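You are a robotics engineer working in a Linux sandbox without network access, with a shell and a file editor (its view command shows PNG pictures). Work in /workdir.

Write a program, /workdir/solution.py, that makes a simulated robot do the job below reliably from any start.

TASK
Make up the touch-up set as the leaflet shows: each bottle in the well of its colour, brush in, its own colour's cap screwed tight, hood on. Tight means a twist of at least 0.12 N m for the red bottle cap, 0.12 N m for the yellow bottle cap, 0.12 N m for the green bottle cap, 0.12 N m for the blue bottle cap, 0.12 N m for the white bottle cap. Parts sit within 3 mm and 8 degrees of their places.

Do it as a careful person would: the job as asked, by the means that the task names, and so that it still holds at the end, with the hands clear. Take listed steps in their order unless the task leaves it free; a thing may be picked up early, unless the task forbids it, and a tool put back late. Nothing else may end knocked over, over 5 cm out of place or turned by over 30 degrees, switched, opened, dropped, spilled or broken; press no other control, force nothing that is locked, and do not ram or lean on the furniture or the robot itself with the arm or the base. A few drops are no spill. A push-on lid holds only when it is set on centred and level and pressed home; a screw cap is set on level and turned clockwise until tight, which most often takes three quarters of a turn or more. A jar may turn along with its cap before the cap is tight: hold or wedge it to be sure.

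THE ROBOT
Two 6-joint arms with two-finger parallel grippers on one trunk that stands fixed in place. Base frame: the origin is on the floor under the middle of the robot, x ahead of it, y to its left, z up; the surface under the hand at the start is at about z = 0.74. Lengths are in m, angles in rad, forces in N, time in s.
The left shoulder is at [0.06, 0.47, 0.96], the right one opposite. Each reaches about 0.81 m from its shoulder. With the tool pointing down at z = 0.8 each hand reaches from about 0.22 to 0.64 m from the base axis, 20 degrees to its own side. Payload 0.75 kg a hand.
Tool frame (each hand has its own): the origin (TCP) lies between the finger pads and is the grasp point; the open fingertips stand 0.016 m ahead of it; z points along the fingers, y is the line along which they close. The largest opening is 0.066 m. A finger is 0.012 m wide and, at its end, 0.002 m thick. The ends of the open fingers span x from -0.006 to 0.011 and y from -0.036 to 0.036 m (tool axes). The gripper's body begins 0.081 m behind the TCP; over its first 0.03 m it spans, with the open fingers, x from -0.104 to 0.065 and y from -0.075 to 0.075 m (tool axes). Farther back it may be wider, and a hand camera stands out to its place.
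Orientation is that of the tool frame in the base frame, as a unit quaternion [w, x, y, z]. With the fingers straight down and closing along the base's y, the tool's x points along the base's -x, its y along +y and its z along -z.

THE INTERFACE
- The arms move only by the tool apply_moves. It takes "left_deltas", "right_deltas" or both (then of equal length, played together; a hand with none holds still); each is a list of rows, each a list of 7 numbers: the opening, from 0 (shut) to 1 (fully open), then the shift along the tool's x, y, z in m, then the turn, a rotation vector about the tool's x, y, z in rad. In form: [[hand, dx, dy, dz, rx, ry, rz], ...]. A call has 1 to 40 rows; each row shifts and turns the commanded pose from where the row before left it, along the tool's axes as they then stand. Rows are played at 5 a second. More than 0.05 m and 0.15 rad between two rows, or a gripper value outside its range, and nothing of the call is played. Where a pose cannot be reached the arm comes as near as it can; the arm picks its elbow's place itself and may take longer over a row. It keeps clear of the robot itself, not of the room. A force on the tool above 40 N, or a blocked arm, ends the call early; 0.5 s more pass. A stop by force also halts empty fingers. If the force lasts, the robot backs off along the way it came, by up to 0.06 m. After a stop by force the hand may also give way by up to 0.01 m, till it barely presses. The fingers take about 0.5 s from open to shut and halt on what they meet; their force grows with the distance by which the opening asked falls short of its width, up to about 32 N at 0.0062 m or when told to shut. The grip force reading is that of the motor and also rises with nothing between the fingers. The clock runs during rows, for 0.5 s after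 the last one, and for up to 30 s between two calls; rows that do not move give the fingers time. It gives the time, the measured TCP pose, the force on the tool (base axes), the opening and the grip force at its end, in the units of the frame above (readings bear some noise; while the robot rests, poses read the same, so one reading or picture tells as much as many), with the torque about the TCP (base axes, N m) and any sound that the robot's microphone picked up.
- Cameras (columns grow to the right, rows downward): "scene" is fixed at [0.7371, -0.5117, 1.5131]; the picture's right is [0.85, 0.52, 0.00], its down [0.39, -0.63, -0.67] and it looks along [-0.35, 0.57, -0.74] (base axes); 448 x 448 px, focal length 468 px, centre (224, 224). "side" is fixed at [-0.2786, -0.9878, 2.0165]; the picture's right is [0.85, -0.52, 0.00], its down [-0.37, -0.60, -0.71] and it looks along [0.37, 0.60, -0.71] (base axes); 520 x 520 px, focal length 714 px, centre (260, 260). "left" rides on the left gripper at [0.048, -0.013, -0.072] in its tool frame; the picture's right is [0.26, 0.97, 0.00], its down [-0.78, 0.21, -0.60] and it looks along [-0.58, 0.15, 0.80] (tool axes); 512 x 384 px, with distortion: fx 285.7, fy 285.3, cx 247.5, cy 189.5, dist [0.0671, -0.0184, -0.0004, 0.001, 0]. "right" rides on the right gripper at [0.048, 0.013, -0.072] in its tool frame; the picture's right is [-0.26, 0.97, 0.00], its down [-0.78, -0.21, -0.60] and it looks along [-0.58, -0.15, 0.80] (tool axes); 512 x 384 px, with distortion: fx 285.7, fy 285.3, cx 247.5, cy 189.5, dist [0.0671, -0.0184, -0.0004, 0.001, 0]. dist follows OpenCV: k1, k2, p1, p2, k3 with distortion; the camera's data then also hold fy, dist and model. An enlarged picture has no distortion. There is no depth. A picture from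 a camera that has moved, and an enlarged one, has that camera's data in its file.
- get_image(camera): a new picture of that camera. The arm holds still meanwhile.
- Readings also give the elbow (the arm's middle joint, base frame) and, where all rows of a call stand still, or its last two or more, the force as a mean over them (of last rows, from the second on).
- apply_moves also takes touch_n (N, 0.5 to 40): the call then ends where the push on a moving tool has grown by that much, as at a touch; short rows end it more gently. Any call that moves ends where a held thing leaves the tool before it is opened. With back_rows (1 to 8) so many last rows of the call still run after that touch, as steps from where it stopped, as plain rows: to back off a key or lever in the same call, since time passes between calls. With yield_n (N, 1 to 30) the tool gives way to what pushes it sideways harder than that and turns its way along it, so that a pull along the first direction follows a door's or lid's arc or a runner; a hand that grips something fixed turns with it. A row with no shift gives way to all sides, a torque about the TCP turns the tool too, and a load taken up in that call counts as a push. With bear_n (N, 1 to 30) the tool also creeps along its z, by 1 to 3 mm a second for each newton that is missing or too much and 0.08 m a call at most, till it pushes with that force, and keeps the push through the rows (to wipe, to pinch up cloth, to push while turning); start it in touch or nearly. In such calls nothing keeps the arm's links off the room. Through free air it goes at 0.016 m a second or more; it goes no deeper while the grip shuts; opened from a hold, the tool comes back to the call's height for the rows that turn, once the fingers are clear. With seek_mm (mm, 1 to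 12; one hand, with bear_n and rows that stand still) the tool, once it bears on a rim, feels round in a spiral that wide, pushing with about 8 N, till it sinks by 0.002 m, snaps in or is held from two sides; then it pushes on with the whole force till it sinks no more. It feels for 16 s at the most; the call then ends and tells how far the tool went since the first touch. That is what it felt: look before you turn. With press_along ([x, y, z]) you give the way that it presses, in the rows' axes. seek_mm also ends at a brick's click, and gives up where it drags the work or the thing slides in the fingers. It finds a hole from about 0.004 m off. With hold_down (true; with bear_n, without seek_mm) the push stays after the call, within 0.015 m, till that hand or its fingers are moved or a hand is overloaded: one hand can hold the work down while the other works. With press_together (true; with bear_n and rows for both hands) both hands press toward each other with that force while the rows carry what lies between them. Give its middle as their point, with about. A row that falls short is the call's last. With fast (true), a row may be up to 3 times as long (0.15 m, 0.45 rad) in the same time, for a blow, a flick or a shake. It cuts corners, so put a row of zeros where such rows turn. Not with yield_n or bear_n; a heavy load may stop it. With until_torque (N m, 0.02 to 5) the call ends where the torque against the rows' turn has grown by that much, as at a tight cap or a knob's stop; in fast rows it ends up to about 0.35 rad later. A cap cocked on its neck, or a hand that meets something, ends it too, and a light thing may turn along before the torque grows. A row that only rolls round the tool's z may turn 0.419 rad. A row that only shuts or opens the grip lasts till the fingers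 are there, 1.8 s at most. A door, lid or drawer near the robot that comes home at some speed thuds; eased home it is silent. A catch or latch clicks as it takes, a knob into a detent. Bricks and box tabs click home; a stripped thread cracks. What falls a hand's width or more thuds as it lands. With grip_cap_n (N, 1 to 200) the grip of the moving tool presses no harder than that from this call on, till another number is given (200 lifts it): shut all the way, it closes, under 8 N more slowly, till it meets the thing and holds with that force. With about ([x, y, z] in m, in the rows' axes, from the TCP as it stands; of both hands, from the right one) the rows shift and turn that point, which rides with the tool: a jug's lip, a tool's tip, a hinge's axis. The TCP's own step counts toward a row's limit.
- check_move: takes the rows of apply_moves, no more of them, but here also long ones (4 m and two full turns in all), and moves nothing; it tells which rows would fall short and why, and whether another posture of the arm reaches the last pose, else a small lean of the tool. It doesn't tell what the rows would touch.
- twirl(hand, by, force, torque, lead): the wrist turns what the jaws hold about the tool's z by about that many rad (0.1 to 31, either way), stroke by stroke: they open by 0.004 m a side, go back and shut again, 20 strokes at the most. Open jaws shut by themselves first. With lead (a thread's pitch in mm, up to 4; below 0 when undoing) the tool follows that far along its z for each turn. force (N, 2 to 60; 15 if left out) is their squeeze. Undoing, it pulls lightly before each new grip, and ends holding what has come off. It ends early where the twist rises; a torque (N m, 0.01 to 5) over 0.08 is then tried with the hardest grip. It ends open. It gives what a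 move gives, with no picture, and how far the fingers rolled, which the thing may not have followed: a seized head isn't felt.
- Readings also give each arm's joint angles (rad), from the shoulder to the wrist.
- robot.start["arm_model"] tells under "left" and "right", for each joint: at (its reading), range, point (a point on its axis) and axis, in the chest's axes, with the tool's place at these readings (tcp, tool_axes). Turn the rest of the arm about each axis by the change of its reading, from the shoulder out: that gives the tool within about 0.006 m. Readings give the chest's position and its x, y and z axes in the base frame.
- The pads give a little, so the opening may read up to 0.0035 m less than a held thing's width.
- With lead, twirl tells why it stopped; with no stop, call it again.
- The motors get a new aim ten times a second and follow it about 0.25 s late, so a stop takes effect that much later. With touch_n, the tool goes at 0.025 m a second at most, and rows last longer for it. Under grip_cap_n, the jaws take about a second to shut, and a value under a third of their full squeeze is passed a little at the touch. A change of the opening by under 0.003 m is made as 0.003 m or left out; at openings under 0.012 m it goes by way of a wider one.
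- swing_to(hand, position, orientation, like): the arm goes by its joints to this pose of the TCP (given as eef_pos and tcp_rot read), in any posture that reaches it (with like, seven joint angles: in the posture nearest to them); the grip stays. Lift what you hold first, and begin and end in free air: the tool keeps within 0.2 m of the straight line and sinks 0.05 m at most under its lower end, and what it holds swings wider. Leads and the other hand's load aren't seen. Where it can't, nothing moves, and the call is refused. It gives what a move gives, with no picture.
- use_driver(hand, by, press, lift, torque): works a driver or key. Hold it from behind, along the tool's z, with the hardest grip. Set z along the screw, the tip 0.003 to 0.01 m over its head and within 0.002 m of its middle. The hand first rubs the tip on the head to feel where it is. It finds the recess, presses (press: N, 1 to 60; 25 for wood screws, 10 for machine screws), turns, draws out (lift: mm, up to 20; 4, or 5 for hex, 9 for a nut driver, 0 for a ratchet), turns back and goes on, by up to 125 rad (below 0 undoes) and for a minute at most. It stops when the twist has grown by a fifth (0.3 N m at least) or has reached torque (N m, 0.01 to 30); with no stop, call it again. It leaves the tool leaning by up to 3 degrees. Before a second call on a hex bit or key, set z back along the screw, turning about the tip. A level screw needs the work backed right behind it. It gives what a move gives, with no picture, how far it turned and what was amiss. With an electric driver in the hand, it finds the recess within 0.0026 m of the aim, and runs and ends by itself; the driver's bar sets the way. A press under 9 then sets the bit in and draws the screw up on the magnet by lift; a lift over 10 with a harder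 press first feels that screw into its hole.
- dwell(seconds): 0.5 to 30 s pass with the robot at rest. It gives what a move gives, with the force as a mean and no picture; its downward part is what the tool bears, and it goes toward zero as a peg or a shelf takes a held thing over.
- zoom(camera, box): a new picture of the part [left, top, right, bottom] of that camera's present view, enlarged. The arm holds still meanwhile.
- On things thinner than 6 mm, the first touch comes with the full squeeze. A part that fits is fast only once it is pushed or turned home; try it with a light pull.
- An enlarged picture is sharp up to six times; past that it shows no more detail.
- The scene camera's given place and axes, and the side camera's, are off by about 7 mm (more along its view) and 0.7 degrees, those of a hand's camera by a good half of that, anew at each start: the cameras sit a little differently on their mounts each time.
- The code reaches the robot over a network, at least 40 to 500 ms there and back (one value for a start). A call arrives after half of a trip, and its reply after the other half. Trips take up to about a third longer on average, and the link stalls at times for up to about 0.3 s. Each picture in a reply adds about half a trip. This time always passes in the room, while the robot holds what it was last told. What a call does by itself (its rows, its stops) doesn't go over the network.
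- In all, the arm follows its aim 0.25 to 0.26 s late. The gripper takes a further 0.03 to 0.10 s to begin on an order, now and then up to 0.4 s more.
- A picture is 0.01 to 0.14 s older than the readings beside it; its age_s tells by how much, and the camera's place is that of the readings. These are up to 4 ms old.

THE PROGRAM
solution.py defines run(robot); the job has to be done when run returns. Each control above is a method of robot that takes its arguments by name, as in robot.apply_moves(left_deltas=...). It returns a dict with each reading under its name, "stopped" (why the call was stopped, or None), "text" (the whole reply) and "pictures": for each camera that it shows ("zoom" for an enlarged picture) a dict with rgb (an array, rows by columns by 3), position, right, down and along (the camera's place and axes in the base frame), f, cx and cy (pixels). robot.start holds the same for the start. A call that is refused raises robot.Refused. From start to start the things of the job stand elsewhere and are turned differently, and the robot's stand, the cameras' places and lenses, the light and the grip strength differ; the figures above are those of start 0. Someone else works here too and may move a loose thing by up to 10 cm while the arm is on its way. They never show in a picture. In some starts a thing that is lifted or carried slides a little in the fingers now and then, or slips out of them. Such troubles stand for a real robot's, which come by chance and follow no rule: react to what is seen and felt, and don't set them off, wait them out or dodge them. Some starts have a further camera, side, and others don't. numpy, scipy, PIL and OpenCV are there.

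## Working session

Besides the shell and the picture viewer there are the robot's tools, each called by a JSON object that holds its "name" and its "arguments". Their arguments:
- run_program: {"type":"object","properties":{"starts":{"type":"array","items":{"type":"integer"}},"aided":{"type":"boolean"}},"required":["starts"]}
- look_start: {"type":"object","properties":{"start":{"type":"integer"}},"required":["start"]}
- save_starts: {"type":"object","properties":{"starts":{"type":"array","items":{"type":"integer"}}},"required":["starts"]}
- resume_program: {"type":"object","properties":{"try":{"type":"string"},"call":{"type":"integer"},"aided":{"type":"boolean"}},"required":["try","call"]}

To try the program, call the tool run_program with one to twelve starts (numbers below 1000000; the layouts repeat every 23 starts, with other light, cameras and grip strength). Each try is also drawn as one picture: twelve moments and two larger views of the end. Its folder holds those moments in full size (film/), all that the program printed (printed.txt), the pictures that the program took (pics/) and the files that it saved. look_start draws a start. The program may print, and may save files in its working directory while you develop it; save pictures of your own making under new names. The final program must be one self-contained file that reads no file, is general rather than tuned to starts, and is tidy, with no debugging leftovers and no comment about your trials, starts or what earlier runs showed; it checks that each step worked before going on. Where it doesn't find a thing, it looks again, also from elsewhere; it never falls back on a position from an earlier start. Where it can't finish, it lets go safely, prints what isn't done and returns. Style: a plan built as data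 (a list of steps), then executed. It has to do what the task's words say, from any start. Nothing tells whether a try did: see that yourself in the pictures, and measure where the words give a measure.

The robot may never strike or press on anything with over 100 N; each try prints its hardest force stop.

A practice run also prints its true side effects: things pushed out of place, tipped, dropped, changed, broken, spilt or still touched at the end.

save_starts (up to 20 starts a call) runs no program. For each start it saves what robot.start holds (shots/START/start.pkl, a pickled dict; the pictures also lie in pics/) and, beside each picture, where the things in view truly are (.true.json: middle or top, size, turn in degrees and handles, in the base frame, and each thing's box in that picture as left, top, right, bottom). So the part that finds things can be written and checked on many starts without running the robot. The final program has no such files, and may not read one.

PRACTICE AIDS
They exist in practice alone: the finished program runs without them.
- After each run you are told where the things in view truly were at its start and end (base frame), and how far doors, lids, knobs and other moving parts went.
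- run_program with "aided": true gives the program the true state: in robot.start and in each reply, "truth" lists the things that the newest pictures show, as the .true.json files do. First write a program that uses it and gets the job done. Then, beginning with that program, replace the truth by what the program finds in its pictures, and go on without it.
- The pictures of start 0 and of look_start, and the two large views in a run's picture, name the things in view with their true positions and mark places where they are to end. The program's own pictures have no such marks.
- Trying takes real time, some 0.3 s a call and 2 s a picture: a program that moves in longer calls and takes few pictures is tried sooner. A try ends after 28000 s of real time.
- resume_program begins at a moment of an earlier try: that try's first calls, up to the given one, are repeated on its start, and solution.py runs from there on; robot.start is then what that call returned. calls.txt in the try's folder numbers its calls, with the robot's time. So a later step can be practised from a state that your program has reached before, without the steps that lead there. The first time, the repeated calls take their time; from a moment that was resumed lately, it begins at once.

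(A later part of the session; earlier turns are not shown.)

```bash
cd /workdir; cat src/62_finding.py src/63_marks.py
```

```text
# ---------------------------------------------------------------- finding things by their colours

LOOK_NAMES = COLOURS + ('dark',)
UNKNOWN = 255
GRID = 5 * MM
SURE = 0.7                      # the merit of a match that needs no closer look

# Points within each kind, and the look that they have where it isn't the thing's own colour.
PROBES = {'bottle': [(corners((-12, 0, 12), (-12, 0, 12), (-25, -12, 2, 15)), None), (ring(6, 24, 4), 'white')],
          'cap': [(np.vstack([ring(10.5, z, 8) for z in (-11, 0, 11)]), None)],
          'brush': [(np.vstack([ring(5.5, 17, 5), ring(5.5, 25, 5), corners((0,), (0,), np.arange(-13, 12, 4))]), None),
                    (corners((0,), (0,), np.arange(-24, -16, 1.3)), 'dark')],
          'hood': [(corners((-4.5, 4.5), (-22, -11, 0, 11, 22), (35, 46)), None)]}
# Points just outside each kind.
SHELLS = {'bottle': np.vstack([corners((-21, 21), (-10, 10), (-18, 12)), corners((-10, 10), (-21, 21), (-18, 12))]),
          'cap': np.vstack([ring(19, -7, 6), ring(19, 9, 6), ring(6, 20, 2), ring(6, -20, 2)]),
          'brush': np.vstack([ring(13, 21, 6), ring(8, -4, 4), ring(3, 33, 2)]),
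          'hood': np.vstack([corners((-14, 14), (-18, 0, 18), (44,)), corners((0,), (-33, 33), (40, 46)), corners((0,), (-15, 15), (57,))])}
CORES = {'bottle': -5, 'cap': 0, 'brush': 21, 'hood': 40.5}       # the height of each kind's thickest part on its axis, mm
CORE_SIZES = {'bottle': 15, 'cap': 12, 'brush': 6.5, 'hood': 7}    # and its radius
# The ways in which each kind rests on a level top: the lean of its axis (degrees), and the height of its middle (mm).
STANCES = {'bottle': ((0, 28.5), (90, 15)), 'cap': ((0, 13.5), (90, 13)), 'brush': ((90, 8), (180, 27)), 'hood': ((0, 49.5), (90, 28))}


def ramp(values, low, high):
    return np.clip((values - low) / (high - low), 0, 1)


def backdrop(tone, ground):
    """The tones of a ground round each pixel, leaving out what stands on it."""
    size = ground.shape[::-1]
    small, known = (cv2.resize(np.float32(image), (size[0] // 8, size[1] // 8), interpolation=cv2.INTER_AREA) for image in (tone, ground))
    known = known > 0.95
    if not known.any():
        return np.full_like(tone, np.nan)
    mean = usual = np.median(small[known], 0)
    for _ in range(3):
        weight = np.float32(known / (1 + (((small - mean) / (0.3, 0.08, 0.08)) ** 2).sum(-1)) ** 2)[..., None]
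        mean = (cv2.GaussianBlur(small * weight, (0, 0), 5) + 1e-4 * usual) / (cv2.GaussianBlur(weight, (0, 0), 5)[..., None] + 1e-4)
    return cv2.resize(mean, size)


def classify(view, tray):
    """How much each pixel has each of the looks, in per cent; UNKNOWN where the bench itself might have that look."""
    tone = tones(view.rgb)
    light, redness, yellowness = np.moveaxis(tone, -1, 0)
    hidden, leaflet, case = view.cover(view.screens, 4), view.cover([(LEAFLET, tray)]), view.cover([(piece, tray) for piece in TRAY], 2)
    board, table, free = view.cover([(BOARD, tray)], -1), view.cover([(TABLE, tray)], -3), ~(hidden | leaflet | case)
    wood, grey = backdrop(tone, board & free), backdrop(tone, table & ~board & free)
    clipped = view.rgb.max(-1) > 248
    warmth = np.maximum(wood[..., 1] + wood[..., 2], 0.3 * ~clipped)
    on_wood = ramp((redness + yellowness) / np.where(warmth > 0.06, warmth, np.nan), 0.8, 0.45)
    on_wood *= ramp(light - wood[..., 0] - 0.35 * case, -0.6, -0.35)
    headroom = np.minimum(tones(np.full(3, 255.0))[0] - grey[..., 0], 0.25)
    on_grey = ramp((light - grey[..., 0]) / np.where(headroom > 0.06, headroom, np.nan), 0.15, 0.8)
    plain = ramp(np.hypot(redness, yellowness), 0.3, 0.2)
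    looks = np.stack([plain * np.where(board, on_wood, np.where(table, on_grey, np.nan)),
                      ramp(yellowness, -0.15, -0.3), ramp(np.minimum(-redness, yellowness), 0.03, 0.18),
                      ramp(yellowness - 0.5 * redness, 0.27, 0.42) * ramp(redness, -0.12, -0.04), ramp(redness, 0.3, 0.5),
                      plain * ramp(light - np.where(table & ~board & free, grey[..., 0], wood[..., 0]), -0.2, -0.5)], -1)
    strips = view.cover([(piece, tray) for piece in TRAY if piece.facing is not None], 2)
    looks[(view.rgb[..., :2].min(-1) > 243) & (looks[..., 3] < 0.5), 3] = np.nan
    looks[hidden] = looks[leaflet | strips, :-1] = looks[case, -1] = np.nan
    return np.nan_to_num(looks * 100, nan=UNKNOWN).astype(np.uint8)


class Evidence:
    """What a set of views tells of the looks of points in space."""

    def __init__(self, world, views):
        self.views, self.tray = views, world.tray
        self.looks = [classify(view, world.tray) for view in views]
        self.depths = [view.depths([(piece, world.tray) for piece in BENCH if piece.planes is not None]) for view in views]
        for thing in world.things:
            self.explain(thing)
        axes = np.meshgrid(np.arange(-0.235, 0.16, GRID), np.arange(-0.5, 0.53, GRID), np.arange(-0.038, 0.085, GRID), indexing='ij')
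        self.grid = carry(world.tray, np.stack(axes, -1))
        self.filled = self(self.grid)

    def explain(self, thing):
        """Count the pixels on a thing that has been found for no other."""
        for view, looks in zip(self.views, self.looks):
            if thing.kind == 'hood':
                looks[view.cover(thing.solids(), 2), LOOK_NAMES.index('white')] = UNKNOWN
            looks[view.cover([solid for solid in thing.solids() if solid[0].look], 2)] = UNKNOWN

    def near(self, point):
        """The same, of only the views that show what lies round a point."""
        part = copy.copy(self)
        keep = [k for k, view in enumerate(self.views) if view.sees(point + corners(*[(-25, 25)] * 3)).any()]
        part.views, part.looks, part.depths = ([column[k] for k in keep] for column in (self.views, self.looks, self.depths))
        return part

    def __call__(self, points):
        """For each point and look, the share of the views in which it has that look; less where few show it."""
        flat = points.reshape(-1, 3)
        total, count = np.zeros((2, len(flat), len(LOOK_NAMES)), np.float32)
        for view, looks, depths in zip(self.views, self.looks, self.depths):
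            pixels, depth = view.project(flat)
            seen = np.flatnonzero(view.inside(pixels))
            columns, rows = (pixels[seen] + 0.5).astype(int).T
            values, depth = looks[rows, columns], depth[seen]
            sharpness = np.minimum(view.f * MM / np.maximum(depth, 0.02), 1) ** 2 * (depth < depths[rows, columns] + MM)
            weight = np.float32(sharpness)[:, None] * (values != UNKNOWN)
            total[seen] += weight * values
            count[seen] += weight
        return (total / (count + 0.15) / 100).reshape(*points.shape[:-1], -1)

    def score(self, kind, colour, poses):
        """How well a thing of this kind and colour would match the views in each pose (0 to 1).
        Glare and labels look white, so that counts in part for any colour."""
        points = np.vstack([points for points, _ in PROBES[kind]] + [SHELLS[kind]])
        looks = np.array([LOOK_NAMES.index(look or colour) for points, look in PROBES[kind] for _ in points])
        shares = self(points @ poses[:, :3, :3].transpose(0, 2, 1) + poses[:, None, :3, 3])
        inner = shares[:, np.arange(len(looks)), looks] * (1 + shares[:, :len(looks), 0] * (looks > 0))
        return np.minimum(inner, 1).mean(1) - 0.5 * shares[:, len(looks):, looks[0]].mean(1)

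    def cores(self, kind, colour):
        """Points at which the thickest part of such a thing may lie, the likeliest first."""
        look, size = LOOK_NAMES.index(colour), CORE_SIZES[kind]
        full = ndimage.gaussian_filter(self.filled[..., look], 0.55 * size * MM / GRID, mode='constant')
        peaks = self.grid[(full == ndimage.maximum_filter(full, 3)) & (full > 0.12)]
        inner, outer = (self(peaks[:, None] + points)[..., look].mean(1)
                        for points in (corners(*[(-0.5 * size, 0.5 * size)] * 3), ring(1.9 * size + 2, 0, 8)))
        heights = np.array([height + np.cos(lean * DEG) * CORES[kind] for lean, height in STANCES[kind]]) * MM
        aloft = abs((peaks[:, 2] - ground_under(self.tray, peaks))[:, None] - heights).min(1)
        rank = inner - 0.7 * outer - 0.3 * ramp(aloft, 0.008, 0.025)
        cores = []
        for k in np.argsort(-rank):
            if inner[k] > 0.15 and len(cores) < 12 and all(length(peaks[k] - core) > 0.015 for core in cores):
                cores.append(peaks[k])
        return cores


def ground_under(tray, points):
    flat = carry(inv(tray), points) * (1, 1, 0)
    return np.select([top.distance(flat + top.middle * Z) < 0 for top in (TRAY[0], BOARD)], (TRAY_Z, BOARD_Z), TABLE_Z)


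def rest_poses(tray, kind, core):
    """Poses in which a thing would rest on the tray, the board or the table with its core over this point."""
    rots = [(yaw[:3, :3] @ turn(Y * lean * DEG), height) for lean, height in STANCES[kind] for yaw in YAWS[::3 if lean == 90 else 5]]
    return np.array([frame(rot, (*(core - rot[:, 2] * CORES[kind] * MM)[:2], ground_under(tray, core) + height * MM)) for rot, height in rots])


def spread_about(thing, point, shifts, turns, axes=np.eye(3)):
    """The spread of a thing that may shift, and turn about a point on its axis (mm)."""
    lever = np.eye(6)
    lever[:3, 3:] = np.cross(thing[:3, 2] * point * MM, np.eye(3)).T
    return lever @ spread_of(shifts, turns, axes) @ lever.T


def climb(evidence, kind, colour, poses, freedom):
    """Better each pose's match by ever narrower random nudges. Returns those that end apart, best first, with their scores."""
    dice, count = np.random.default_rng(0), len(poses)
    for size in (1, 0.8, 0.6, 0.45, 0.3, 0.2):
        trials = np.repeat(poses, 20, 0)
        deltas = dice.normal(size=(len(trials), 6)) * freedom * size * np.repeat((0.6 * CORE_SIZES[kind] * MM, 20 * DEG), 3)
        deltas[::20] = 0
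        core = trials[:, :3, 2] * CORES[kind] * MM
        trials[:, :3, :3] = Rotation.from_rotvec(deltas[:, 3:]).as_matrix() @ trials[:, :3, :3]
        trials[:, :3, 3] += deltas[:, :3] + core - trials[:, :3, 2] * CORES[kind] * MM
        scores = evidence.score(kind, colour, trials).reshape(count, -1)
        poses, scores = trials[scores.argmax(1) + 20 * np.arange(count)], scores.max(1)
    kept = []
    for k in np.argsort(-scores):
        if all(poses[k, :3, 2] @ pose[:3, 2] < 0.95 or length(gap(pose, poses[k])[:3]) > 0.006 for pose, _ in kept):
            kept.append((poses[k], scores[k]))
    return kept


def best_views(views, thing, solids, most=5):
    """The views that show a thing largest."""
    points = carry(thing.pose, PROBES[thing.kind][0][0])
    worth = np.array([view.sees(points, solids).mean() * min(view.f * MM / length(view.eye - thing.at), 2) for view in views])
    return [views[k] for k in np.argsort(-worth)[:most] if worth[k] > 0.25]


def matches(world, evidence, kind, colour, cores, resting):
    """Things that match the views with their cores near these points, resting level or anyhow, each with its merit (0 to 1)."""
    guesses, solids = [], world.solids(opaque=True)
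    rocks = kind == 'brush'
    for core in cores:
        part = evidence.near(core)
        if resting:
            poses, freedom = rest_poses(world.tray, kind, core), (1, 1, 0.3 * rocks, 0.4 * rocks, 0.4 * rocks, 1)
        else:
            poses = np.array([frame(rot, core - rot[:, 2] * CORES[kind] * MM) for rot in Rotation.random(300, random_state=0).as_matrix()])
            poses, freedom = poses[np.argsort(-part.score(kind, colour, poses))[:12]], 1
        guesses += [(score, pose, part) for pose, score in climb(part, kind, colour, poses, freedom)[:4]]
    for score, pose, part in sorted(guesses, key=lambda guess: -guess[0])[:6]:
        if score > 0.2:
            thing = Thing(kind, colour, pose)
            sizes = (2.5, 8) if not resting or rocks else ((3, 3, 1), (1, 1, 10))
            fit = fit_shape(thing.shape, pose, best_views(part.views, thing, solids), spread_about(pose, CORES[kind], *sizes), solids)
            thing.pose = fit.pose
            yield thing, 0.5 * part.score(kind, colour, fit.pose[None])[0] + 0.6 * fit.support * min(fit.count / 40, 1)


def find(world, evidence, kind, colour):
    """The best match for a thing, if there is a passable one, and its merit."""
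    cores = evidence.cores(kind, colour)
    best, most, log = None, 0.45, []
    for some, resting in ((cores[:2], True), (cores[2:], True), (cores[:4], False)):
        for thing, merit in matches(world, evidence, kind, colour, some, resting):
            merit -= 0.07 * (not resting)
            log.append(merit)
            if merit > most:
                best, most = thing, merit
            if most > 0.76:
                break
        if most > SURE:
            break
    TRACE('find', None, (), f'{colour} {kind} {most:.2f} of ' + ' '.join(f'{m:.2f}' for m in log))
    return best, most


INVENTORY = ([('bottle', colour) for colour in COLOURS[1:]] + [('cap', colour) for colour in COLOURS[1:]]
             + [('hood', 'dark'), ('bottle', 'white'), ('cap', 'white')] + [('brush', 'white')] * len(COLOURS))


def missing(world):
    wanted = list(INVENTORY)
    for thing in world.things:
        wanted.remove((thing.kind, thing.colour))
    return wanted


def find_things(world, views):
    """Look through the views for each thing whose place isn't known. Returns those found, each with its merit."""
    evidence, found = Evidence(world, views), []
    for kind, colour in missing(world):
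        thing, merit = find(world, evidence, kind, colour)
        if thing:
            world.things.append(thing)
            evidence.explain(thing)
            found.append((thing, merit))
    return found
# ---------------------------------------------------------------- which way round a bottle or a cap is

def label_shows(view, pose, solids):
    """How plainly a view shows two lines of print on a bottle's -y side (over 1 for sure); not a number where it can't."""
    heights = np.arange(-6, 13.1, 0.5)
    points = carry(pose, corners(np.arange(-7, 8, 2), (-15,), heights)).reshape(8, -1, 3)
    if pose[:3, 1] @ unit(view.eye - pose[:3, 3]) > -0.2 or view.sees(points[::3, ::6].reshape(-1, 3), solids).mean() < 0.95:
        return np.nan
    pixels = view.project(points)[0]
    light = tones(view.sample(pixels).mean(0))[:, 0]
    paper, upper, between, lower, foot = (np.interp(z + np.arange(-3, 4) / 2, heights, light) for z in (10, 7, 3.3, -0.5, -3.6))
    shows = np.minimum(np.minimum(paper, between) - upper, np.minimum(between, foot) - lower).max() / 0.04
    sharpness = abs(np.linalg.det([(pixels[:, -1] - pixels[:, 0]).mean(0), unit((pixels[-1] - pixels[0]).mean(0))])) / np.ptp(heights)
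    return shows if shows > 1 or sharpness > 0.8 else np.nan


def mouth_shows(view, pose, solids, end=-13.5, radius=11.7):
    """How plainly a view shows a hollow in a cap's end, or in another with this z and radius (over 1 for sure);
    not a number where it can't."""
    way = carry(inv(pose), view.eye)
    inner, rim = carry(pose, ring(0.34 * radius, end, 12)), carry(pose, ring(radius, end, 12))
    if unit(way)[2] * np.sign(end) < 0.35 or view.f * MM / length(way) < 0.7 or view.sees(np.vstack([inner, rim]), solids).mean() < 0.8:
        return np.nan
    inner, rim = (tones(view.sample(view.project(points)[0]))[:, 0] for points in (inner, rim))
    return (np.percentile(rim, 60) - np.percentile(inner, 60)) / 0.5


# For each kind with a mark: the test, the way that the mark faces, and the turns that leave its outline as it was.
MARKS = {'bottle': (label_shows, -Y, YAWS[::6]), 'cap': (mouth_shows, -Z, [np.eye(4), spin(X * np.pi)])}


def orient(world, thing, views):
    """Turn a thing's pose the right way round, looking at the sides that the views don't show until its mark is seen."""
    test, facing, turns = MARKS[thing.kind]
    solids, shows = world.solids(thing, opaque=True), np.full(len(turns), np.nan)

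    def more_views():
        yield from ((view, thing.pose) for view in views)
        for camera in world.fixed_cameras:
            yield refitted(world.gaze(camera, carry(thing.pose, SKINS[thing.kind] * 1.6)))
        for k in np.argsort(np.nan_to_num(shows, nan=-9)):
            way = -(thing.pose @ turns[k])[:3, :3] @ facing
            arm = world.approach(thing.at, 0.2, unit(way * (1, 1, 0)), 0.65 * length(way[:2]), 0.6) if way[2] < 0.7 else None
            if arm:
                yield refitted(world.look(arm, carry(thing.pose, SKINS[thing.kind] * 1.6)))

    def refitted(view):
        return view, fit_shape(thing.shape, thing.pose, [view], spread_of(1.2, 1), solids).pose

    for count, (view, pose) in enumerate(more_views(), 1):
        shows = np.fmax(shows, [test(view, pose @ by, solids) for by in turns])
        thing.oriented = (shows > 1).any() or thing.kind == 'cap' and (shows < 0.6).any()
        if thing.oriented and count >= len(views):
            break
    TRACE('orient', None, (), f'{thing.name} {shows.round(1)} after {count - len(views)}')
    thing.pose = thing.pose @ turns[np.nan_to_num(shows, nan=0.95).argmax()]
```

```bash
cd /workdir; cat src/65_survey.py src/70_plan.py; cat tools/trace.py
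```

```text
# ---------------------------------------------------------------- looking round

# Views for the left hand, mirrored for the right: the point looked at (tray frame, mm), from how far (m),
# along which heading (degrees) and how far from straight down (rad).
TOUR = [((0, 50), 0.30, -35, 0.50), ((0, 70), 0.23, 0, 0.45), ((-10, 70), 0.22, -60, 0.15), ((0, 40), 0.26, -90, 0.65),
        ((-130, 170), 0.28, -110, 0.45), ((-170, 390), 0.28, -90, 0.25), ((-180, 280), 0.30, 0, 0.15),
        ((-90, 380), 0.26, 20, 0.50), ((30, 400), 0.28, -60, 0.25), ((-40, 200), 0.28, 0, 0.60)]
CLOSE_TOUR = [((x, y), 0.23, -50 * (k % 3), 0.3) for k, (y, x) in enumerate(itertools.product((50, 180, 310, 430), (-190, -65, 60)))]


def guess_tray(view):
    """The pose in which the tray's row of colour strips shows best."""
    places = np.stack(np.meshgrid(np.arange(0.33, 0.75, 0.003), np.arange(-0.25, 0.3, 0.004), TRAY_Z), -1)[:, :, 0]
    guesses = []
    for yaw in np.arange(-4, 5) * 0.04:
        def tone(xs, k):
            offsets = corners(xs, (k - 2) * WELL_PITCH + np.array([-8, 8]), (0,)) @ turn(Z * yaw).T
            return tones(np.mean([view.sample(view.project(places + offset)[0]) for offset in offsets], 0))

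        white, blue, green, yellow, red = (tone((-20, 20), k) - tone((0,), k) for k in range(len(COLOURS)))
        score = np.clip([white[..., 0], -blue[..., 2], -green[..., 1], yellow[..., 0], yellow[..., 2], red[..., 1]], 0.01, 1).prod(0)
        guesses.append((score.max(), frame(turn(Z * yaw), places.reshape(-1, 3)[score.argmax()])))
    return max(guesses, key=lambda guess: guess[0])[1]


def find_tray(world):
    """Find the tray roughly, with the fixed cameras or else with a hand's."""
    middle = carry(world.tray, corners((-120, 120), (-200, 250), (0,)))

    def views():
        for camera in world.fixed_cameras:
            yield world.gaze(camera, middle)
        for x, arm in itertools.product((0.48, 0.6), world.arms.values()):
            if world.approach(np.array([x, 0.08 * SIDES[arm.side], TRAY_Z]), 0.34, X, arms=[arm]):
                yield world.look(arm)

    for view in views():
        fit = fit_shape(BENCH, guess_tray(view), [view], spread_of((5, 5, 8), (1.5, 1.5, 2)))
        TRACE('find tray', view, [(BENCH, fit.pose)], f'{fit.support:.2f} {fit.count}')
        if fit.support > 0.65 and fit.count > 60:
            world.calibration.guess = world.calibration.tray = frame(turn(Z * heading(fit.pose[:3, 0])), (*fit.pose[:2, 3], TRAY_Z))
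            return
    raise Trouble('found no tray')


def tour(world, stops, pause=0):
    """Take each hand's camera to these stops and return the views."""
    views = []
    for arm, ((x, y), distance, bearing, slant) in itertools.product(world.arms.values(), stops):
        side = SIDES[arm.side]
        if world.approach(carry(world.tray, np.array([x, y * side, -15]) * MM), distance, level(bearing * side * DEG), slant, arms=[arm]):
            if pause:
                world.robot.dwell(seconds=pause)
            views.append(world.look(arm))
            world.sight_tray(views[-1])
    return views


def fixed_views(world):
    """Views of the whole bench from the fixed cameras, each set right by how it shows the tray."""
    views = []
    world.use(None)
    for camera in list(world.fixed_cameras):
        view = world.gaze(camera, carry(world.tray, corners((-130, 40), (-140, 140), (0,))))
        fit = fit_well(BENCH, world.tray, [view], spread_of(14, 0.8), world.screens(), 4)
        TRACE('fixed', view, [(BENCH, fit.pose)], f'{fit.support:.2f} {fit.count}')
        if fit.support > 0.6 and fit.count > 50:
            view.pose = world.fixed_cameras[camera] = world.tray @ inv(fit.pose) @ view.pose
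            views += [view] + [world.gaze(camera, carry(world.tray, corners((-220, 130), ys, (-30,))))
                               for ys in ((-460, -130), (-170, 170), (130, 490))]
        else:
            del world.fixed_cameras[camera]
    return views


def survey(world):
    """Find each thing that is not in its place, looking closer at doubtful ones and from elsewhere for missing ones."""
    world.things, world.unexplored = [thing for thing in world.things if thing.home], [ALL_THINGS]
    views, fixed = tour(world, TOUR), fixed_views(world)
    looked_at, toured_close = [], False
    for rounds_left in (3, 2, 1, 0):
        views = [world.aligned(view) for view in views]
        doubtful = [thing for thing, merit in find_things(world, views + fixed)
                    if merit < (0.55 if not rounds_left or any(length(thing.at - point) < 0.02 for point in looked_at) else SURE)]
        world.things = [thing for thing in world.things if thing not in doubtful]
        if not missing(world) or not rounds_left:
            break
        new = [thing.at for thing in doubtful if all(length(thing.at - point) > 0.02 for point in looked_at)]
        if len(new) < len(missing(world)) and not toured_close:
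            views, toured_close = views + tour(world, CLOSE_TOUR, 1), True
        for point in new:
            views += world.close_views(point, 60)
        looked_at += new
    world.unexplored = []
    for thing in world.loose():
        if thing.kind in MARKS:
            orient(world, thing, views + fixed)
    TRACE('survey', world)


def set_up(world):
    """Find the tray, and how the cameras sit on the hands."""
    for arm in world.arms.values():
        arm.take_aim()
        world.park(arm)
        world.sight_fingers(arm)
    find_tray(world)
# ---------------------------------------------------------------- choosing grips and relays

@dataclass
class Hold:
    """A way to grip a thing, at any pitch of the hand about the line along which the fingers close."""
    height: float               # mm along the thing's axis
    depth: float                # mm by which the fingertips reach past that
    width: float                # mm
    yaw: float = 0              # degrees by which that line is turned about the axis
    endways: bool = False       # that line lies along the axis
    risk: float = 0             # cost as against the surest grip

    def grip(self, pitch, twist=0):
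        """The tool's pose in the thing's frame."""
        rot = turn(Z * (self.yaw * DEG + twist)) @ turn(X * self.endways * np.pi / 2) @ turn(Y * pitch) @ DOWN
        return frame(rot, Z * self.height * MM) @ shift(np.array([-3, 0, self.depth - 16]) * MM)


HOLDS = {'bottle': [Hold(9, 6, 30, yaw) for yaw in (0, 90, 180, 270)],
         'cap': [Hold(4, 5, 26), Hold(0, 4, 27, endways=True, risk=6)],
         'brush': [Hold(21, 4, 16), *(Hold(height, 5, 4, risk=8) for height in (2, -5, -12)), Hold(21, -3.6, 12, endways=True, risk=34),
                   Hold(0, 4, 54, endways=True, risk=30)],
         'hood': [*(Hold(41, 5, 50 + (skew != 0), yaw + skew, risk=abs(skew) / 2) for yaw in (0, 180) for skew in (0, 11, -11, 19, -19)),
                  *(Hold(41, 5, 14, yaw, risk=4) for yaw in (90, 270))]}
PAD = np.array([3, 0, 11]) * MM     # where things sit between the fingers
SPARE = 4 * MM                      # the least room beside each open finger
GRAZING = 60                        # the least cost of a grip in which a finger may graze something
BACK_OFF = shift(-0.045 * Z)
CAP_WIDTH, STROKE_STEP = 26 * MM, 7.5 * DEG


def grips_of(thing, holds, mount):
    """All tool poses in which the gripper clears the rest of a thing, each with the width gripped and its risk."""
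    found = []
    for hold in holds:
        grips = np.array([hold.grip(k * 7.5 * DEG) for k in range(-24, 24)])
        rest = [solid for solid in thing.solids(np.eye(4)) if solid[0].distance(Z * hold.height * MM) > 0]
        room = clearance(gripper_balls(hold.width * MM, mount), grips, rest)
        found += [(grip, hold.width * MM, hold.risk) for grip in grips[room > -0.0005]]
    return map(np.array, zip(*found))


def likenesses(kind, pose, rolls=(0,)):
    """The poses that can't be told from this one; of a lying round thing, those with y level or rolled by so many degrees."""
    if kind == 'bottle':
        return pose[None]
    if kind == 'hood':
        return pose @ YAWS[::12]
    if abs(pose[2, 2]) > 0.95:
        return pose @ YAWS
    return np.concatenate([pose @ spin(Z * (np.arctan2(pose[2, 1], pose[2, 0]) + roll * DEG)) @ YAWS[::12] for roll in rolls])


def posture_cost(arm, tools):
    """How awkward the arm is in each of these tool poses."""
    joints = arm.joints_at(tools)
    room = room_to_limits(joints)
    cost = 5 * (1 + tools[..., 2, 2]) + 15 * np.maximum(0.2 - room, 0) + 0.15 * abs(np.nan_to_num(joints[..., 5]))
    return np.where(room > 0.02, cost, np.inf)


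def crowding_cost(arm, tools, opening, solids):
    """How near the gripper comes to the solids in each of these tool poses, and on its way in and out."""
    balls = gripper_balls(opening, arm.mount)
    tips, rest = (np.vstack([some, some - (0, 0, 0.02, 0)]) for some in (balls[balls[:, 2] > 0.008], balls[balls[:, 2] <= 0.008]))
    rest = np.vstack([rest, balls[balls[:, 3] > 0] + (*BACK_OFF[:3, 3], 0)])
    near, far = clearance(tips, tools, solids, 0.008), clearance(rest, tools, solids, 0.012)
    cost = 3 * (1 - near / 0.008) ** 2 + 12 * (1 - far / 0.012) ** 2 + (far < 0.002) * (GRAZING - 8000 * far + 16)
    return np.where((near > -0.001) & (far > -0.0015), cost, np.inf)


def free_spots(world, thing):
    """Places on the board with room round them, spread over it."""
    border = 15 * (thing.kind == 'hood')
    grid = carry(world.tray, corners(np.arange(border - 172, 100 - border, 15), np.arange(border - 330, 331 - border, 15), (-30,)))
    standing = [solid for solid in world.solids(thing) if carry(solid[1], solid[0].points)[:, 2].max() > BOARD_Z + 0.004]
    room = clearance(np.array([(0, 0, 0.005, 0), (0, 0, 0.03, 0)]), [shift(point) for point in grid], standing, 0.06)
    spots = []
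    for k in np.argsort(0.03 * grid[:, 0] + 0.01 * abs(grid[:, 1]) - room):
        if room[k] > 0.032 and all(length(grid[k] - spot) > 0.055 for spot in spots):
            spots.append(grid[k])
    return spots


def relay_places(world, thing):
    """Ways to leave a thing on the board for a new grip, each with its likenesses."""
    heights = dict(STANCES[thing.kind])
    stances = [shift(Z * heights[0] * MM)] if 0 in heights else []
    if not stances or thing.axis[2] < 0.7:
        flat = frame(turn(Y * np.pi / 2), np.array([-HOLDS[thing.kind][0].height, 0, heights[90]]) * MM)
        stances += list(flat @ YAWS[::6]) if thing.kind == 'bottle' else [flat]
    kinds = []
    for stance in stances:
        alike = len(likenesses(thing.kind, stance))
        kinds += [likenesses(thing.kind, yaw @ stance) for yaw in (YAWS[:1] if alike == 24 else YAWS[::2])]
    return [shift(spot) @ poses for spot in free_spots(world, thing) for poses in kinds]


@dataclass
class Leg:
    """One carry of a thing in one grip."""
    arm: Arm
    grip: np.ndarray
    width: float
    start: np.ndarray
    end: np.ndarray
    last: bool
    cost: float                 # of this leg and those after it
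    skew: np.ndarray            # the turn that the fingers give the thing as they shut, in its own frame
    slack: float = 0            # by how much that makes it narrower than `width`

    def tool(self, pose):
        return pose @ self.skew @ self.grip


def plan_leg(world, thing, goal=None, holds=None):
    """The first leg of the easiest way to get a thing to its goal, if need be by way of relays on the board.
    With no goal, any free place on the board will do."""
    goals = [] if goal is None else [likenesses(thing.kind, goal)]
    places = [likenesses(thing.kind, thing.pose, (0, 13, -13))] + goals + relay_places(world, thing)
    numbers = np.arange(len(places))
    final = numbers == 1 if goals else numbers > 0
    poses, place = np.concatenate(places), np.repeat(numbers, [len(p) for p in places])
    firsts = np.searchsorted(place, numbers)
    arms, solids = list(world.arms.values()), world.solids(thing)
    grips, widths, risks = grips_of(thing, holds or HOLDS[thing.kind], arms[0].mount)
    upward = poses[:, 2, :3]
    rows, columns = np.nonzero((abs(upward @ grips[:, :3, 1].T) < 0.26) & (upward @ grips[:, :3, 2].T < -0.42))
    cost = np.full((len(poses), 2, len(grips)), np.inf, np.float32)
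    for a, arm in enumerate(arms):
        cost[rows, a, columns] = posture_cost(arm, poses[rows] @ grips[columns]) + risks[columns] / 2
    load = np.c_[SKINS[thing.kind], np.zeros(len(SKINS[thing.kind]))]
    checked = set()

    def check(p, a):
        """Add the costs of crowding at one place for one arm."""
        checked.add((p, a))
        rows, columns = np.nonzero(np.isfinite(cost[:, a]) & (place == p)[:, None])
        tools = poses[rows] @ grips[columns]
        extra = np.where(np.isfinite(posture_cost(arms[a], tools @ BACK_OFF) + posture_cost(arms[a], raised(tools, 0.03))), 0, np.inf)
        for width in np.unique(widths[columns]):
            same = widths[columns] == width
            extra[same] += crowding_cost(arms[a], tools[same], width + 2 * SPARE, solids)
        if 0 < p <= len(goals):                 # with its camera underneath, a hand doesn't see the seat
            extra += 8 * np.maximum(-tools[:, 2, 0] - 0.3, 0)
        if p > len(goals) and len(rows):
            room = clearance(load, [raised(poses[rows[0]], z) for z in (0.015, 0.03, 0.045)], solids, 0.015).min()
            extra += 600 * (0.015 - room) if room > 0.006 else np.inf
        cost[rows, a, columns] += extra

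    for p, a in itertools.product(range(1 + len(goals)), range(2)):
        check(p, a)
    while True:
        left = np.where(final, 0, np.inf)
        for _ in range(4):
            onward = cost + np.where(place == 0, np.inf, left[place])[:, None, None].astype(np.float32)
            total = cost + onward.min(0) + 10
            left = np.minimum(left, np.minimum.reduceat(total.min((1, 2)), firsts))
        if not np.isfinite(left[0]):
            raise Cornered
        legs, p = [], 0
        while not final[p]:
            k, a, g = np.unravel_index(total[place == p].argmin(), total[place == p].shape)
            legs.append((a, g, firsts[p] + k, onward[:, a, g].argmin()))
            p = place[legs[-1][3]]
        new = {(place[k], a) for a, _, *ends in legs for k in ends} - checked
        if not new:
            a, g, start, end = legs[0]
            TRACE('plan', None, (), f'{thing.name} {left[0]:.1f} ' + ' | '.join(f'{arms[a].side} w{widths[g] / MM:.0f} tilt{np.arccos(-(poses[s] @ grips[g])[2, 2]) / DEG:.0f}>{np.arccos(-(poses[e] @ grips[g])[2, 2]) / DEG:.0f} to {poses[e][:3, 3].round(3)}' for a, g, s, e in legs) + f' checks {len(checked)}')
            return Leg(arms[a], grips[g], widths[g], poses[start], poses[end], len(legs) == 1, left[0], np.eye(4))
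        for p, a in new:
            check(p, a)


def legs_askew(world, brush):
    """Legs to a relay in which the fingers come askew at a brush's stem, and turn it square as they shut."""
    for angle, height, way in itertools.product(np.array([25, 45, 60]) * DEG, (-3, -10), (1, -1)):
        turned = Thing(brush.kind, brush.colour, spin(Z * way * angle, carry(brush.pose, Z * height * MM)) @ brush.pose)
        with contextlib.suppress(Cornered):
            leg = plan_leg(world, turned, holds=[Hold(height, 5, 4 / np.cos(angle) + 8 * np.tan(angle), risk=15 * angle)])
            yield replace(leg, start=brush.pose, last=False, skew=inv(brush.pose) @ leg.start, slack=leg.width - 4 * MM)


def best_leg(world, thing, goal):
    legs = []
    with contextlib.suppress(Cornered):
        legs.append(plan_leg(world, thing, goal))
    if thing.kind == 'brush' and all(leg.cost > GRAZING for leg in legs):
        legs += legs_askew(world, thing)
    if not legs:
        raise Cornered(f'no grip gets the {thing.name} to its place')
    return min(legs, key=lambda leg: leg.cost)


def plan_strokes(world, cap):
    """The arm, and its grips from first to last, for the longest clockwise stroke on a cap that sits on its bottle."""
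    best, solids = (0, None, None), world.solids(cap)
    for arm, pitch in itertools.product(world.arms.values(), np.arange(-7, 8) * 7.5 * DEG):
        grips = np.array([HOLDS['cap'][0].grip(pitch, -k * STROKE_STEP) for k in range(48)])
        tools = cap.pose @ grips
        cost = posture_cost(arm, tools) + posture_cost(arm, tools @ BACK_OFF) * 0.01
        fit = np.isfinite(cost)
        if fit.any():
            cost[fit] += crowding_cost(arm, tools[fit], CAP_WIDTH + 2 * SPARE, solids)
        for first in np.flatnonzero(np.isfinite(cost)):
            span = np.arange(first, first + 28) % 48
            worth = np.arange(28) / (8 + np.arange(28)) / (10 + np.maximum.accumulate(cost[span]))
            if worth.max() > best[0]:
                best = worth.max(), arm, grips[span[:worth.argmax() + 1]]
    if best[1] is None:
        raise Trouble(f'no room to turn the {cap.name}')
    return best[1:]
# ---- development tracing (appended to experiments only)
import os, pickle, time, sys, traceback
np.set_printoptions(precision=4,suppress=True,linewidth=200)
os.makedirs('tr',exist_ok=True); os.makedirs('ck',exist_ok=True); _log=open('log.txt','w',buffering=1); _n=[0]; _t=[0,0]; _truth={'last':[],'fixed':[]}; import resource; _G={}
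def LOG(*a): print('[%d %.0fs cpu%.0f]'%(_t[1],_t[0],time.process_time()),*a,file=_log)
def tpose(t):
    return frame(Rotation.from_euler('ZX',[t['yaw'],t['tilt']],degrees=True).as_matrix(),t['centre'])
def tkind(t):
    n=t['name']; return 'bottle' if 'touch-up bottle' in n else 'cap' if 'cap' in n else 'brush' if 'brush' in n else 'hood' if 'hood' in n else None
def told(thing,pool=None,at=None):
    at=thing.at if at is None else at
    ts=[t for t in (pool or _truth['last']) if tkind(t)==thing.kind and (thing.kind in('brush','hood') or thing.colour in t['name']) and 'centre' in t]
    if not ts: return 'untold'
    t=min(ts,key=lambda t:length(np.array(t['centre'])-at))
    return 'true-est %s yaw %.0f tilt %.0f'%(((np.array(t['centre'])-at)/MM).round(1),t['yaw'],t['tilt'])
def TRACE(tag,view=None,items=(),text=''):
    if isinstance(view,World):
        LOG(tag,'tray',(view.tray[:3,3]/MM).round(1),round(heading(view.tray[:3,0])/DEG,2),'missing',missing(view))
        for t in view.things: LOG('   ',t.name,t.home,(t.at/MM).round(),'axis',t.axis.round(2),told(t,_truth.get('fixed')))
        return
    if tag=='step':
        f=sys._getframe(1).f_locals
        save((f['world'],f['done']),'ck/%04d'%_t[1])
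    if tag in('locate','load') and items:
        th=sys._getframe(1).f_locals['thing']; text+=' | '+told(th,None,items[0][1][:3,3])
    if view is None: return LOG(tag,text)
    _n[0]+=1; im=np.clip(view.rgb,0,255).astype(np.uint8)[:,:,::-1].copy()
    for k,(shape,pose) in enumerate(items):
        P,N,L=outline(shape,pose,view,(),200)
        for u in view.project(P)[0]: cv2.circle(im,tuple((u*16).astype(int)),8,((255,0,255),(0,255,0),(0,0,255))[min(k,2)],-1,cv2.LINE_AA,4)
    t='%d %s %s'%(_n[0],tag,text); cv2.putText(im,t,(3,14),0,.45,(0,0,0),3); cv2.putText(im,t,(3,14),0,.45,(0,255,255),1)
    cv2.imwrite('tr/%04d.jpg'%_n[0],im,[1,85]); LOG('pic',t)
_tl=open('truth.pkl','wb')
class Spy:
    def __init__(s,r): s.r=r; s.start=r.start; s.Refused=r.Refused; s.see(r.start,'start',{})
    def see(s,out,name,kw):
        _t[0]=out.get('t',_t[0])
        if 'truth' in out and out.get('pictures'):
            _truth['last']=out['truth']; pickle.dump((_t[1],_t[0],out['truth']),_tl); _tl.flush()
            if name=='start': _truth['fixed']=list(out['truth'])
            elif kw.get('camera') in('scene','side'):
                for t in out['truth']:
                    if tkind(t) in('bottle','cap','hood'): _truth['fixed']=[o for o in _truth['fixed'] if o['name']!=t['name']]
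                    _truth['fixed'].append(t)
    def __getattr__(s,name):
        def f(**kw):
            try: out=getattr(s.r,name)(**kw)
            except s.Refused as e: _t[1]+=1; LOG('REFUSED',name,e); raise
            _t[1]+=1; s.see(out,name,kw)
            if out.get('stopped') and 'torque' not in out['stopped']: LOG('STOPPED',name,out['stopped'])
            if out.get('sound') or 'sound' in out.get('text','').lower(): LOG('SOUND',[l for l in out['text'].split('\n') if 'sound' in l.lower()])
            return out
        return f
def fmt(d): return np.r_[d[:3]/MM,d[3:]/DEG].round(1)
_rec=open('plays.pkl','wb'); _play=Arm.play
def play(s,aims,**o):
    a0,r0=s.aim,s.reading; out=_play(s,aims,**o)
    pickle.dump(dict(k='play',n=_t[1],t=_t[0],side=s.side,aim0=a0,r0=r0,aims=np.array(aims),r=s.reading,F=s.force,T=s.torque,o=o,w=s.width,held=s.held and s.held.kind,stop=out,habit=s.habit.copy(),fn=[sys._getframe(i).f_code.co_name for i in (1,2,3)]),_rec); _rec.flush(); return out
Arm.play=play
def save(obj,name):
    class P(pickle.Pickler):
        def persistent_id(s,o):
            if isinstance(o,Spy): return 'ROBOT'
            if isinstance(o,Step): return 'STEP%d'%PLAN.index(o)
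            if isinstance(o,type) and globals().get(o.__name__) is o and o.__module__==World.__module__: return o.__name__
    with open(name+'.pkl','wb') as f: P(f,2).dump((obj,_t[1],_G['start']))
def load(path,robot):
    robot=Spy(robot)
    class U(pickle.Unpickler):
        def persistent_load(s,i): return robot if i=='ROBOT' else PLAN[int(i[4:])] if i.startswith('STEP') else globals()[i]
    obj,_t[1],start=U(open(path,'rb')).load(); robot.start=_G['start']=start
    return obj
def guarded(f,*a):
    try: return f(*a)
    except Exception:
        LOG('CRASH',traceback.format_exc()); print('CRASH',traceback.format_exc()[-300:])
    finally: LOG('END rss',resource.getrusage(0).ru_maxrss>>10)
_run=run
def run(robot):
    _G['start']={'pictures':{k:{**p,'rgb':p['rgb'][:,:,:1]*0} for k,p in robot.start['pictures'].items()}}
    guarded(_run,Spy(robot))
```

```bash
cd /workdir; grep -h -E "(load|take|locate|plan) hood" runs/029*/log.txt | cut -c1-200; for d in runs/028_start23[0358]; do echo $d; grep -h -E "(load|take|plan) hood" $d/log.txt | cut -c1-200; done; cat /tmp/e20.py
```

```text
[663 1435s cpu3] plan hood 13.0 left w50 tilt38>37 to [0.48  0.03  0.813] checks 4
[667 1446s cpu3] pic 2 locate hood 0.96 117 0.93 [ 0.3  0.7  0.1  0.   0.1 -0.3] | true-est [ 4.7  1.  -0.2] yaw -90 tilt 0
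[670 1451s cpu3] take hood width 49.6 of 50.0 open 66
[673 1455s cpu4] pic 3 load hood 0.98 112 1 [-2.  -1.1  1.4  0.1  0.1 -0.1] | true-est [ 4.7 -1.6  3.5] yaw -90 tilt 1
[685 1481s cpu5] pic 5 locate hood 0.82 320 0.76 [-0.2 -0.3  0.6 -0.  -0.   0.4] | true-est [ 5.   1.5 -0.6] yaw -90 tilt 0
[685 1481s cpu5] plan hood 13.0 left w50 tilt37>38 to [0.565 0.028 0.801] checks 4
[689 1493s cpu7] pic 7 locate hood 0.96 112 0.94 [ 0.   0.9 -0.2  0.   0.  -0.3] | true-est [ 5.   0.6 -0.4] yaw -90 tilt 0
[692 1499s cpu7] take hood width 49.6 of 50.0 open 66
[695 1503s cpu7] pic 8 load hood 0.96 111 1 [-2.5 -1.3  1.8  0.1  0.1 -0.2] | true-est [ 5.2 -0.8  3.1] yaw -89 tilt 0
[699 1509s cpu7] plan hood 13.0 left w50 tilt38>37 to [0.48  0.03  0.813] checks 4
[702 1510s cpu8] pic 10 locate hood 0.97 115 0.96 [ 0.6  0.6  0.2 -0.   0.1 -0.2] | true-est [ 5.4  1.1 -0.3] yaw -90 tilt 0
[705 1516s cpu8] take hood width 49.6 of 50.0 open 66
[708 1520s cpu8] pic 11 load hood 0.99 113 1 [-1.2 -0.9  1.1  0.   0.  -0. ] | true-est [ 5.4 -0.9  1.9] yaw -90 tilt 1
[711 1524s cpu9] pic 13 load hood 0.91 115 2 [-0.6 -1.1  1.2  0.  -0.1 -0. ] | true-est [ 5.6 -2.2  2.8] yaw -90 tilt 0
[726 1554s cpu10] pic 14 locate hood 0.81 320 0.75 [-0.2 -0.3  0.2 -0.   0.   0.4] | true-est [ 5.2  1.5 -0.2] yaw -90 tilt 0
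[726 1554s cpu10] plan hood 13.0 left w50 tilt37>38 to [0.565 0.028 0.801] checks 4
[730 1565s cpu11] pic 16 locate hood 0.83 113 0.75 [-0.1  0.7  0.1 -0.   0.1 -0.2] | true-est [ 5.3  0.8 -0.3] yaw -90 tilt 0
[733 1572s cpu11] take hood width 49.6 of 50.0 open 66
[736 1576s cpu12] pic 17 load hood 0.96 111 1 [-2.  -1.2  1.6  0.   0.1 -0. ] | true-est [ 5.6 -0.6  2.9] yaw -90 tilt 0
[740 1582s cpu12] plan hood 13.0 left w50 tilt38>37 to [0.48  0.03  0.813] checks 4
[743 1584s cpu13] pic 19 locate hood 0.95 115 0.92 [-0.3 -0.2  0.3 -0.   0.1 -0. ] | true-est [ 5.2  0.9 -0.4] yaw -90 tilt 0
[746 1589s cpu13] take hood width 49.6 of 50.0 open 66
[749 1593s cpu13] pic 20 load hood 0.94 112 1 [-2.8 -1.3  1.8 -0.   0.1  0. ] | true-est [ 6.2 -1.2  3. ] yaw -90 tilt 1
[752 1597s cpu14] pic 22 load hood 0.85 118 2 [-0.7 -1.1  1.1  0.  -0.1  0. ] | true-est [ 5.7 -2.4  3.9] yaw -90 tilt 1
[767 1627s cpu15] pic 23 locate hood 0.83 320 0.78 [ 0.7 -1.5  0.7 -0.  -0.   0.2] | true-est [ 5.   1.6 -0.7] yaw -90 tilt 0
[767 1627s cpu15] plan hood 13.0 left w50 tilt38>38 to [0.565 0.028 0.801] checks 4
[771 1638s cpu16] pic 25 locate hood 0.87 113 0.81 [-0.1  0.8 -0.1  0.   0.1 -0.1] | true-est [ 5.1  0.8 -0.6] yaw -90 tilt 0
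[774 1645s cpu16] take hood width 49.6 of 50.0 open 66
[777 1649s cpu16] pic 26 load hood 0.96 111 1 [-2.1 -1.2  1.6  0.1  0.1 -0.2] | true-est [ 5.2 -0.6  2.3] yaw -89 tilt 0
[781 1654s cpu17] plan hood 13.0 left w50 tilt38>37 to [0.479 0.03  0.813] checks 4
[784 1656s cpu17] pic 28 locate hood 0.94 113 0.91 [ 0.4  0.9  0.2 -0.   0.1  0.3] | true-est [ 4.5  0.9 -0.3] yaw -90 tilt 0
[787 1662s cpu17] take hood width 49.6 of 50.0 open 66
[790 1666s cpu18] pic 29 load hood 0.97 113 1 [-1.7 -1.2  1.5  0.1  0.1 -0.1] | true-est [ 5.8 -0.7  2.1] yaw -89 tilt 1
[793 1670s cpu19] pic 31 load hood 0.81 121 1 [-0.6 -0.8  0.9  0.   0.   0. ] | true-est [ 5.5 -2.   3.2] yaw -90 tilt 1
[808 1700s cpu19] pic 32 locate hood 0.81 320 0.76 [ 0.2  0.1  0.6 -0.  -0.   0.3] | true-est [ 5.6  1.  -0.6] yaw -90 tilt 0
runs/028_start230
[567 1221s cpu254] plan hood 13.7 left w50 tilt45>45 to [0.489 0.025 0.813] checks 4
[573 1235s cpu254] take hood width 49.7 of 50.0 open 66
[576 1239s cpu254] pic 124 load hood 0.92 144 1 [-1.7 -0.2  0.7 -0.1  0.   0. ] | true-est [-4.4  7.  -0.4] yaw -91 tilt 0
[579 1242s cpu255] pic 126 load hood 0.91 143 1 [-0.1  0.   0.1 -0.   0.   0. ] | true-est [-4.4  7.1  0.1] yaw -90 tilt 1
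runs/028_start233
[537 1140s cpu240] plan hood 10.6 left w50 tilt15>15 to [0.482 0.126 0.813] checks 4
[542 1148s cpu240] take hood width 49.4 of 50.0 open 66
[545 1151s cpu240] pic 121 load hood 0.70 149 1 [-1.6 -0.1 -2.8 -0.   0.  -0.1] | true-est [ 4.2  2.6 -1. ] yaw -90 tilt 0
[548 1154s cpu240] pic 123 load hood 0.89 134 1 [-0.7 -0.3  1.7 -0.   0.1 -0.1] | true-est [3.8 3.2 0.5] yaw -90 tilt 0
runs/028_start235
[632 1438s cpu336] plan hood 11.6 left w50 tilt30>30 to [0.535 0.124 0.813] checks 4
[637 1448s cpu336] take hood width 49.5 of 50.0 open 66
[640 1452s cpu336] pic 141 load hood 0.86 145 1 [-0.   0.1  0.9  0.2  0.   0.3] | true-est [2.4 5.  0.8] yaw -90 tilt 0
[643 1455s cpu336] pic 143 load hood 0.74 145 1 [-0.1  0.   0.2 -0.   0.  -0. ] | true-est [1.8 4.3 0.8] yaw -90 tilt 0
runs/028_start238
[593 1254s cpu246] plan hood 13.1 left w50 tilt38>37 to [0.483 0.032 0.813] checks 4
[599 1268s cpu247] take hood width 49.6 of 50.0 open 66
[602 1271s cpu247] pic 140 load hood 0.94 141 1 [-0.2  0.3  1.3 -0.1 -0.   0.2] | true-est [-0.7 -2.7  0.6] yaw -90 tilt 1
[605 1275s cpu248] pic 142 load hood 0.94 143 1 [-0.1  0.1  0.2 -0.  -0.   0. ] | true-est [ 0.3 -2.6  0.2] yaw -89 tilt 1
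def exp(robot):
    global lower_hood
    world,done=load('/workdir/runs/028_start241/ck/0663.pkl',robot)
    hood=the(world,'hood','dark'); orig=hood.pose.copy(); real=lower_hood
    def riding(world,arm,well,end):
        global lower_hood
        lower_hood=real
        goal=take_bearings(world,arm,well,end)
        steer(arm,shift((0.003,0,0.03))@goal); steer(arm,shift((0.003,0,0.016))@goal,force=PRESS)
    lower_hood=riding
    carry_out(world,done)
    for k in range(3):
        hood=the(world,'hood','dark'); LOG('CYCLE',k)
        put_down(world,*fetch(world,hood,orig))
        done.discard(PLAN[-1]); carry_out(world,done)
    world.use(None)
def run(robot): _G['start']=None; guarded(exp,robot)
```

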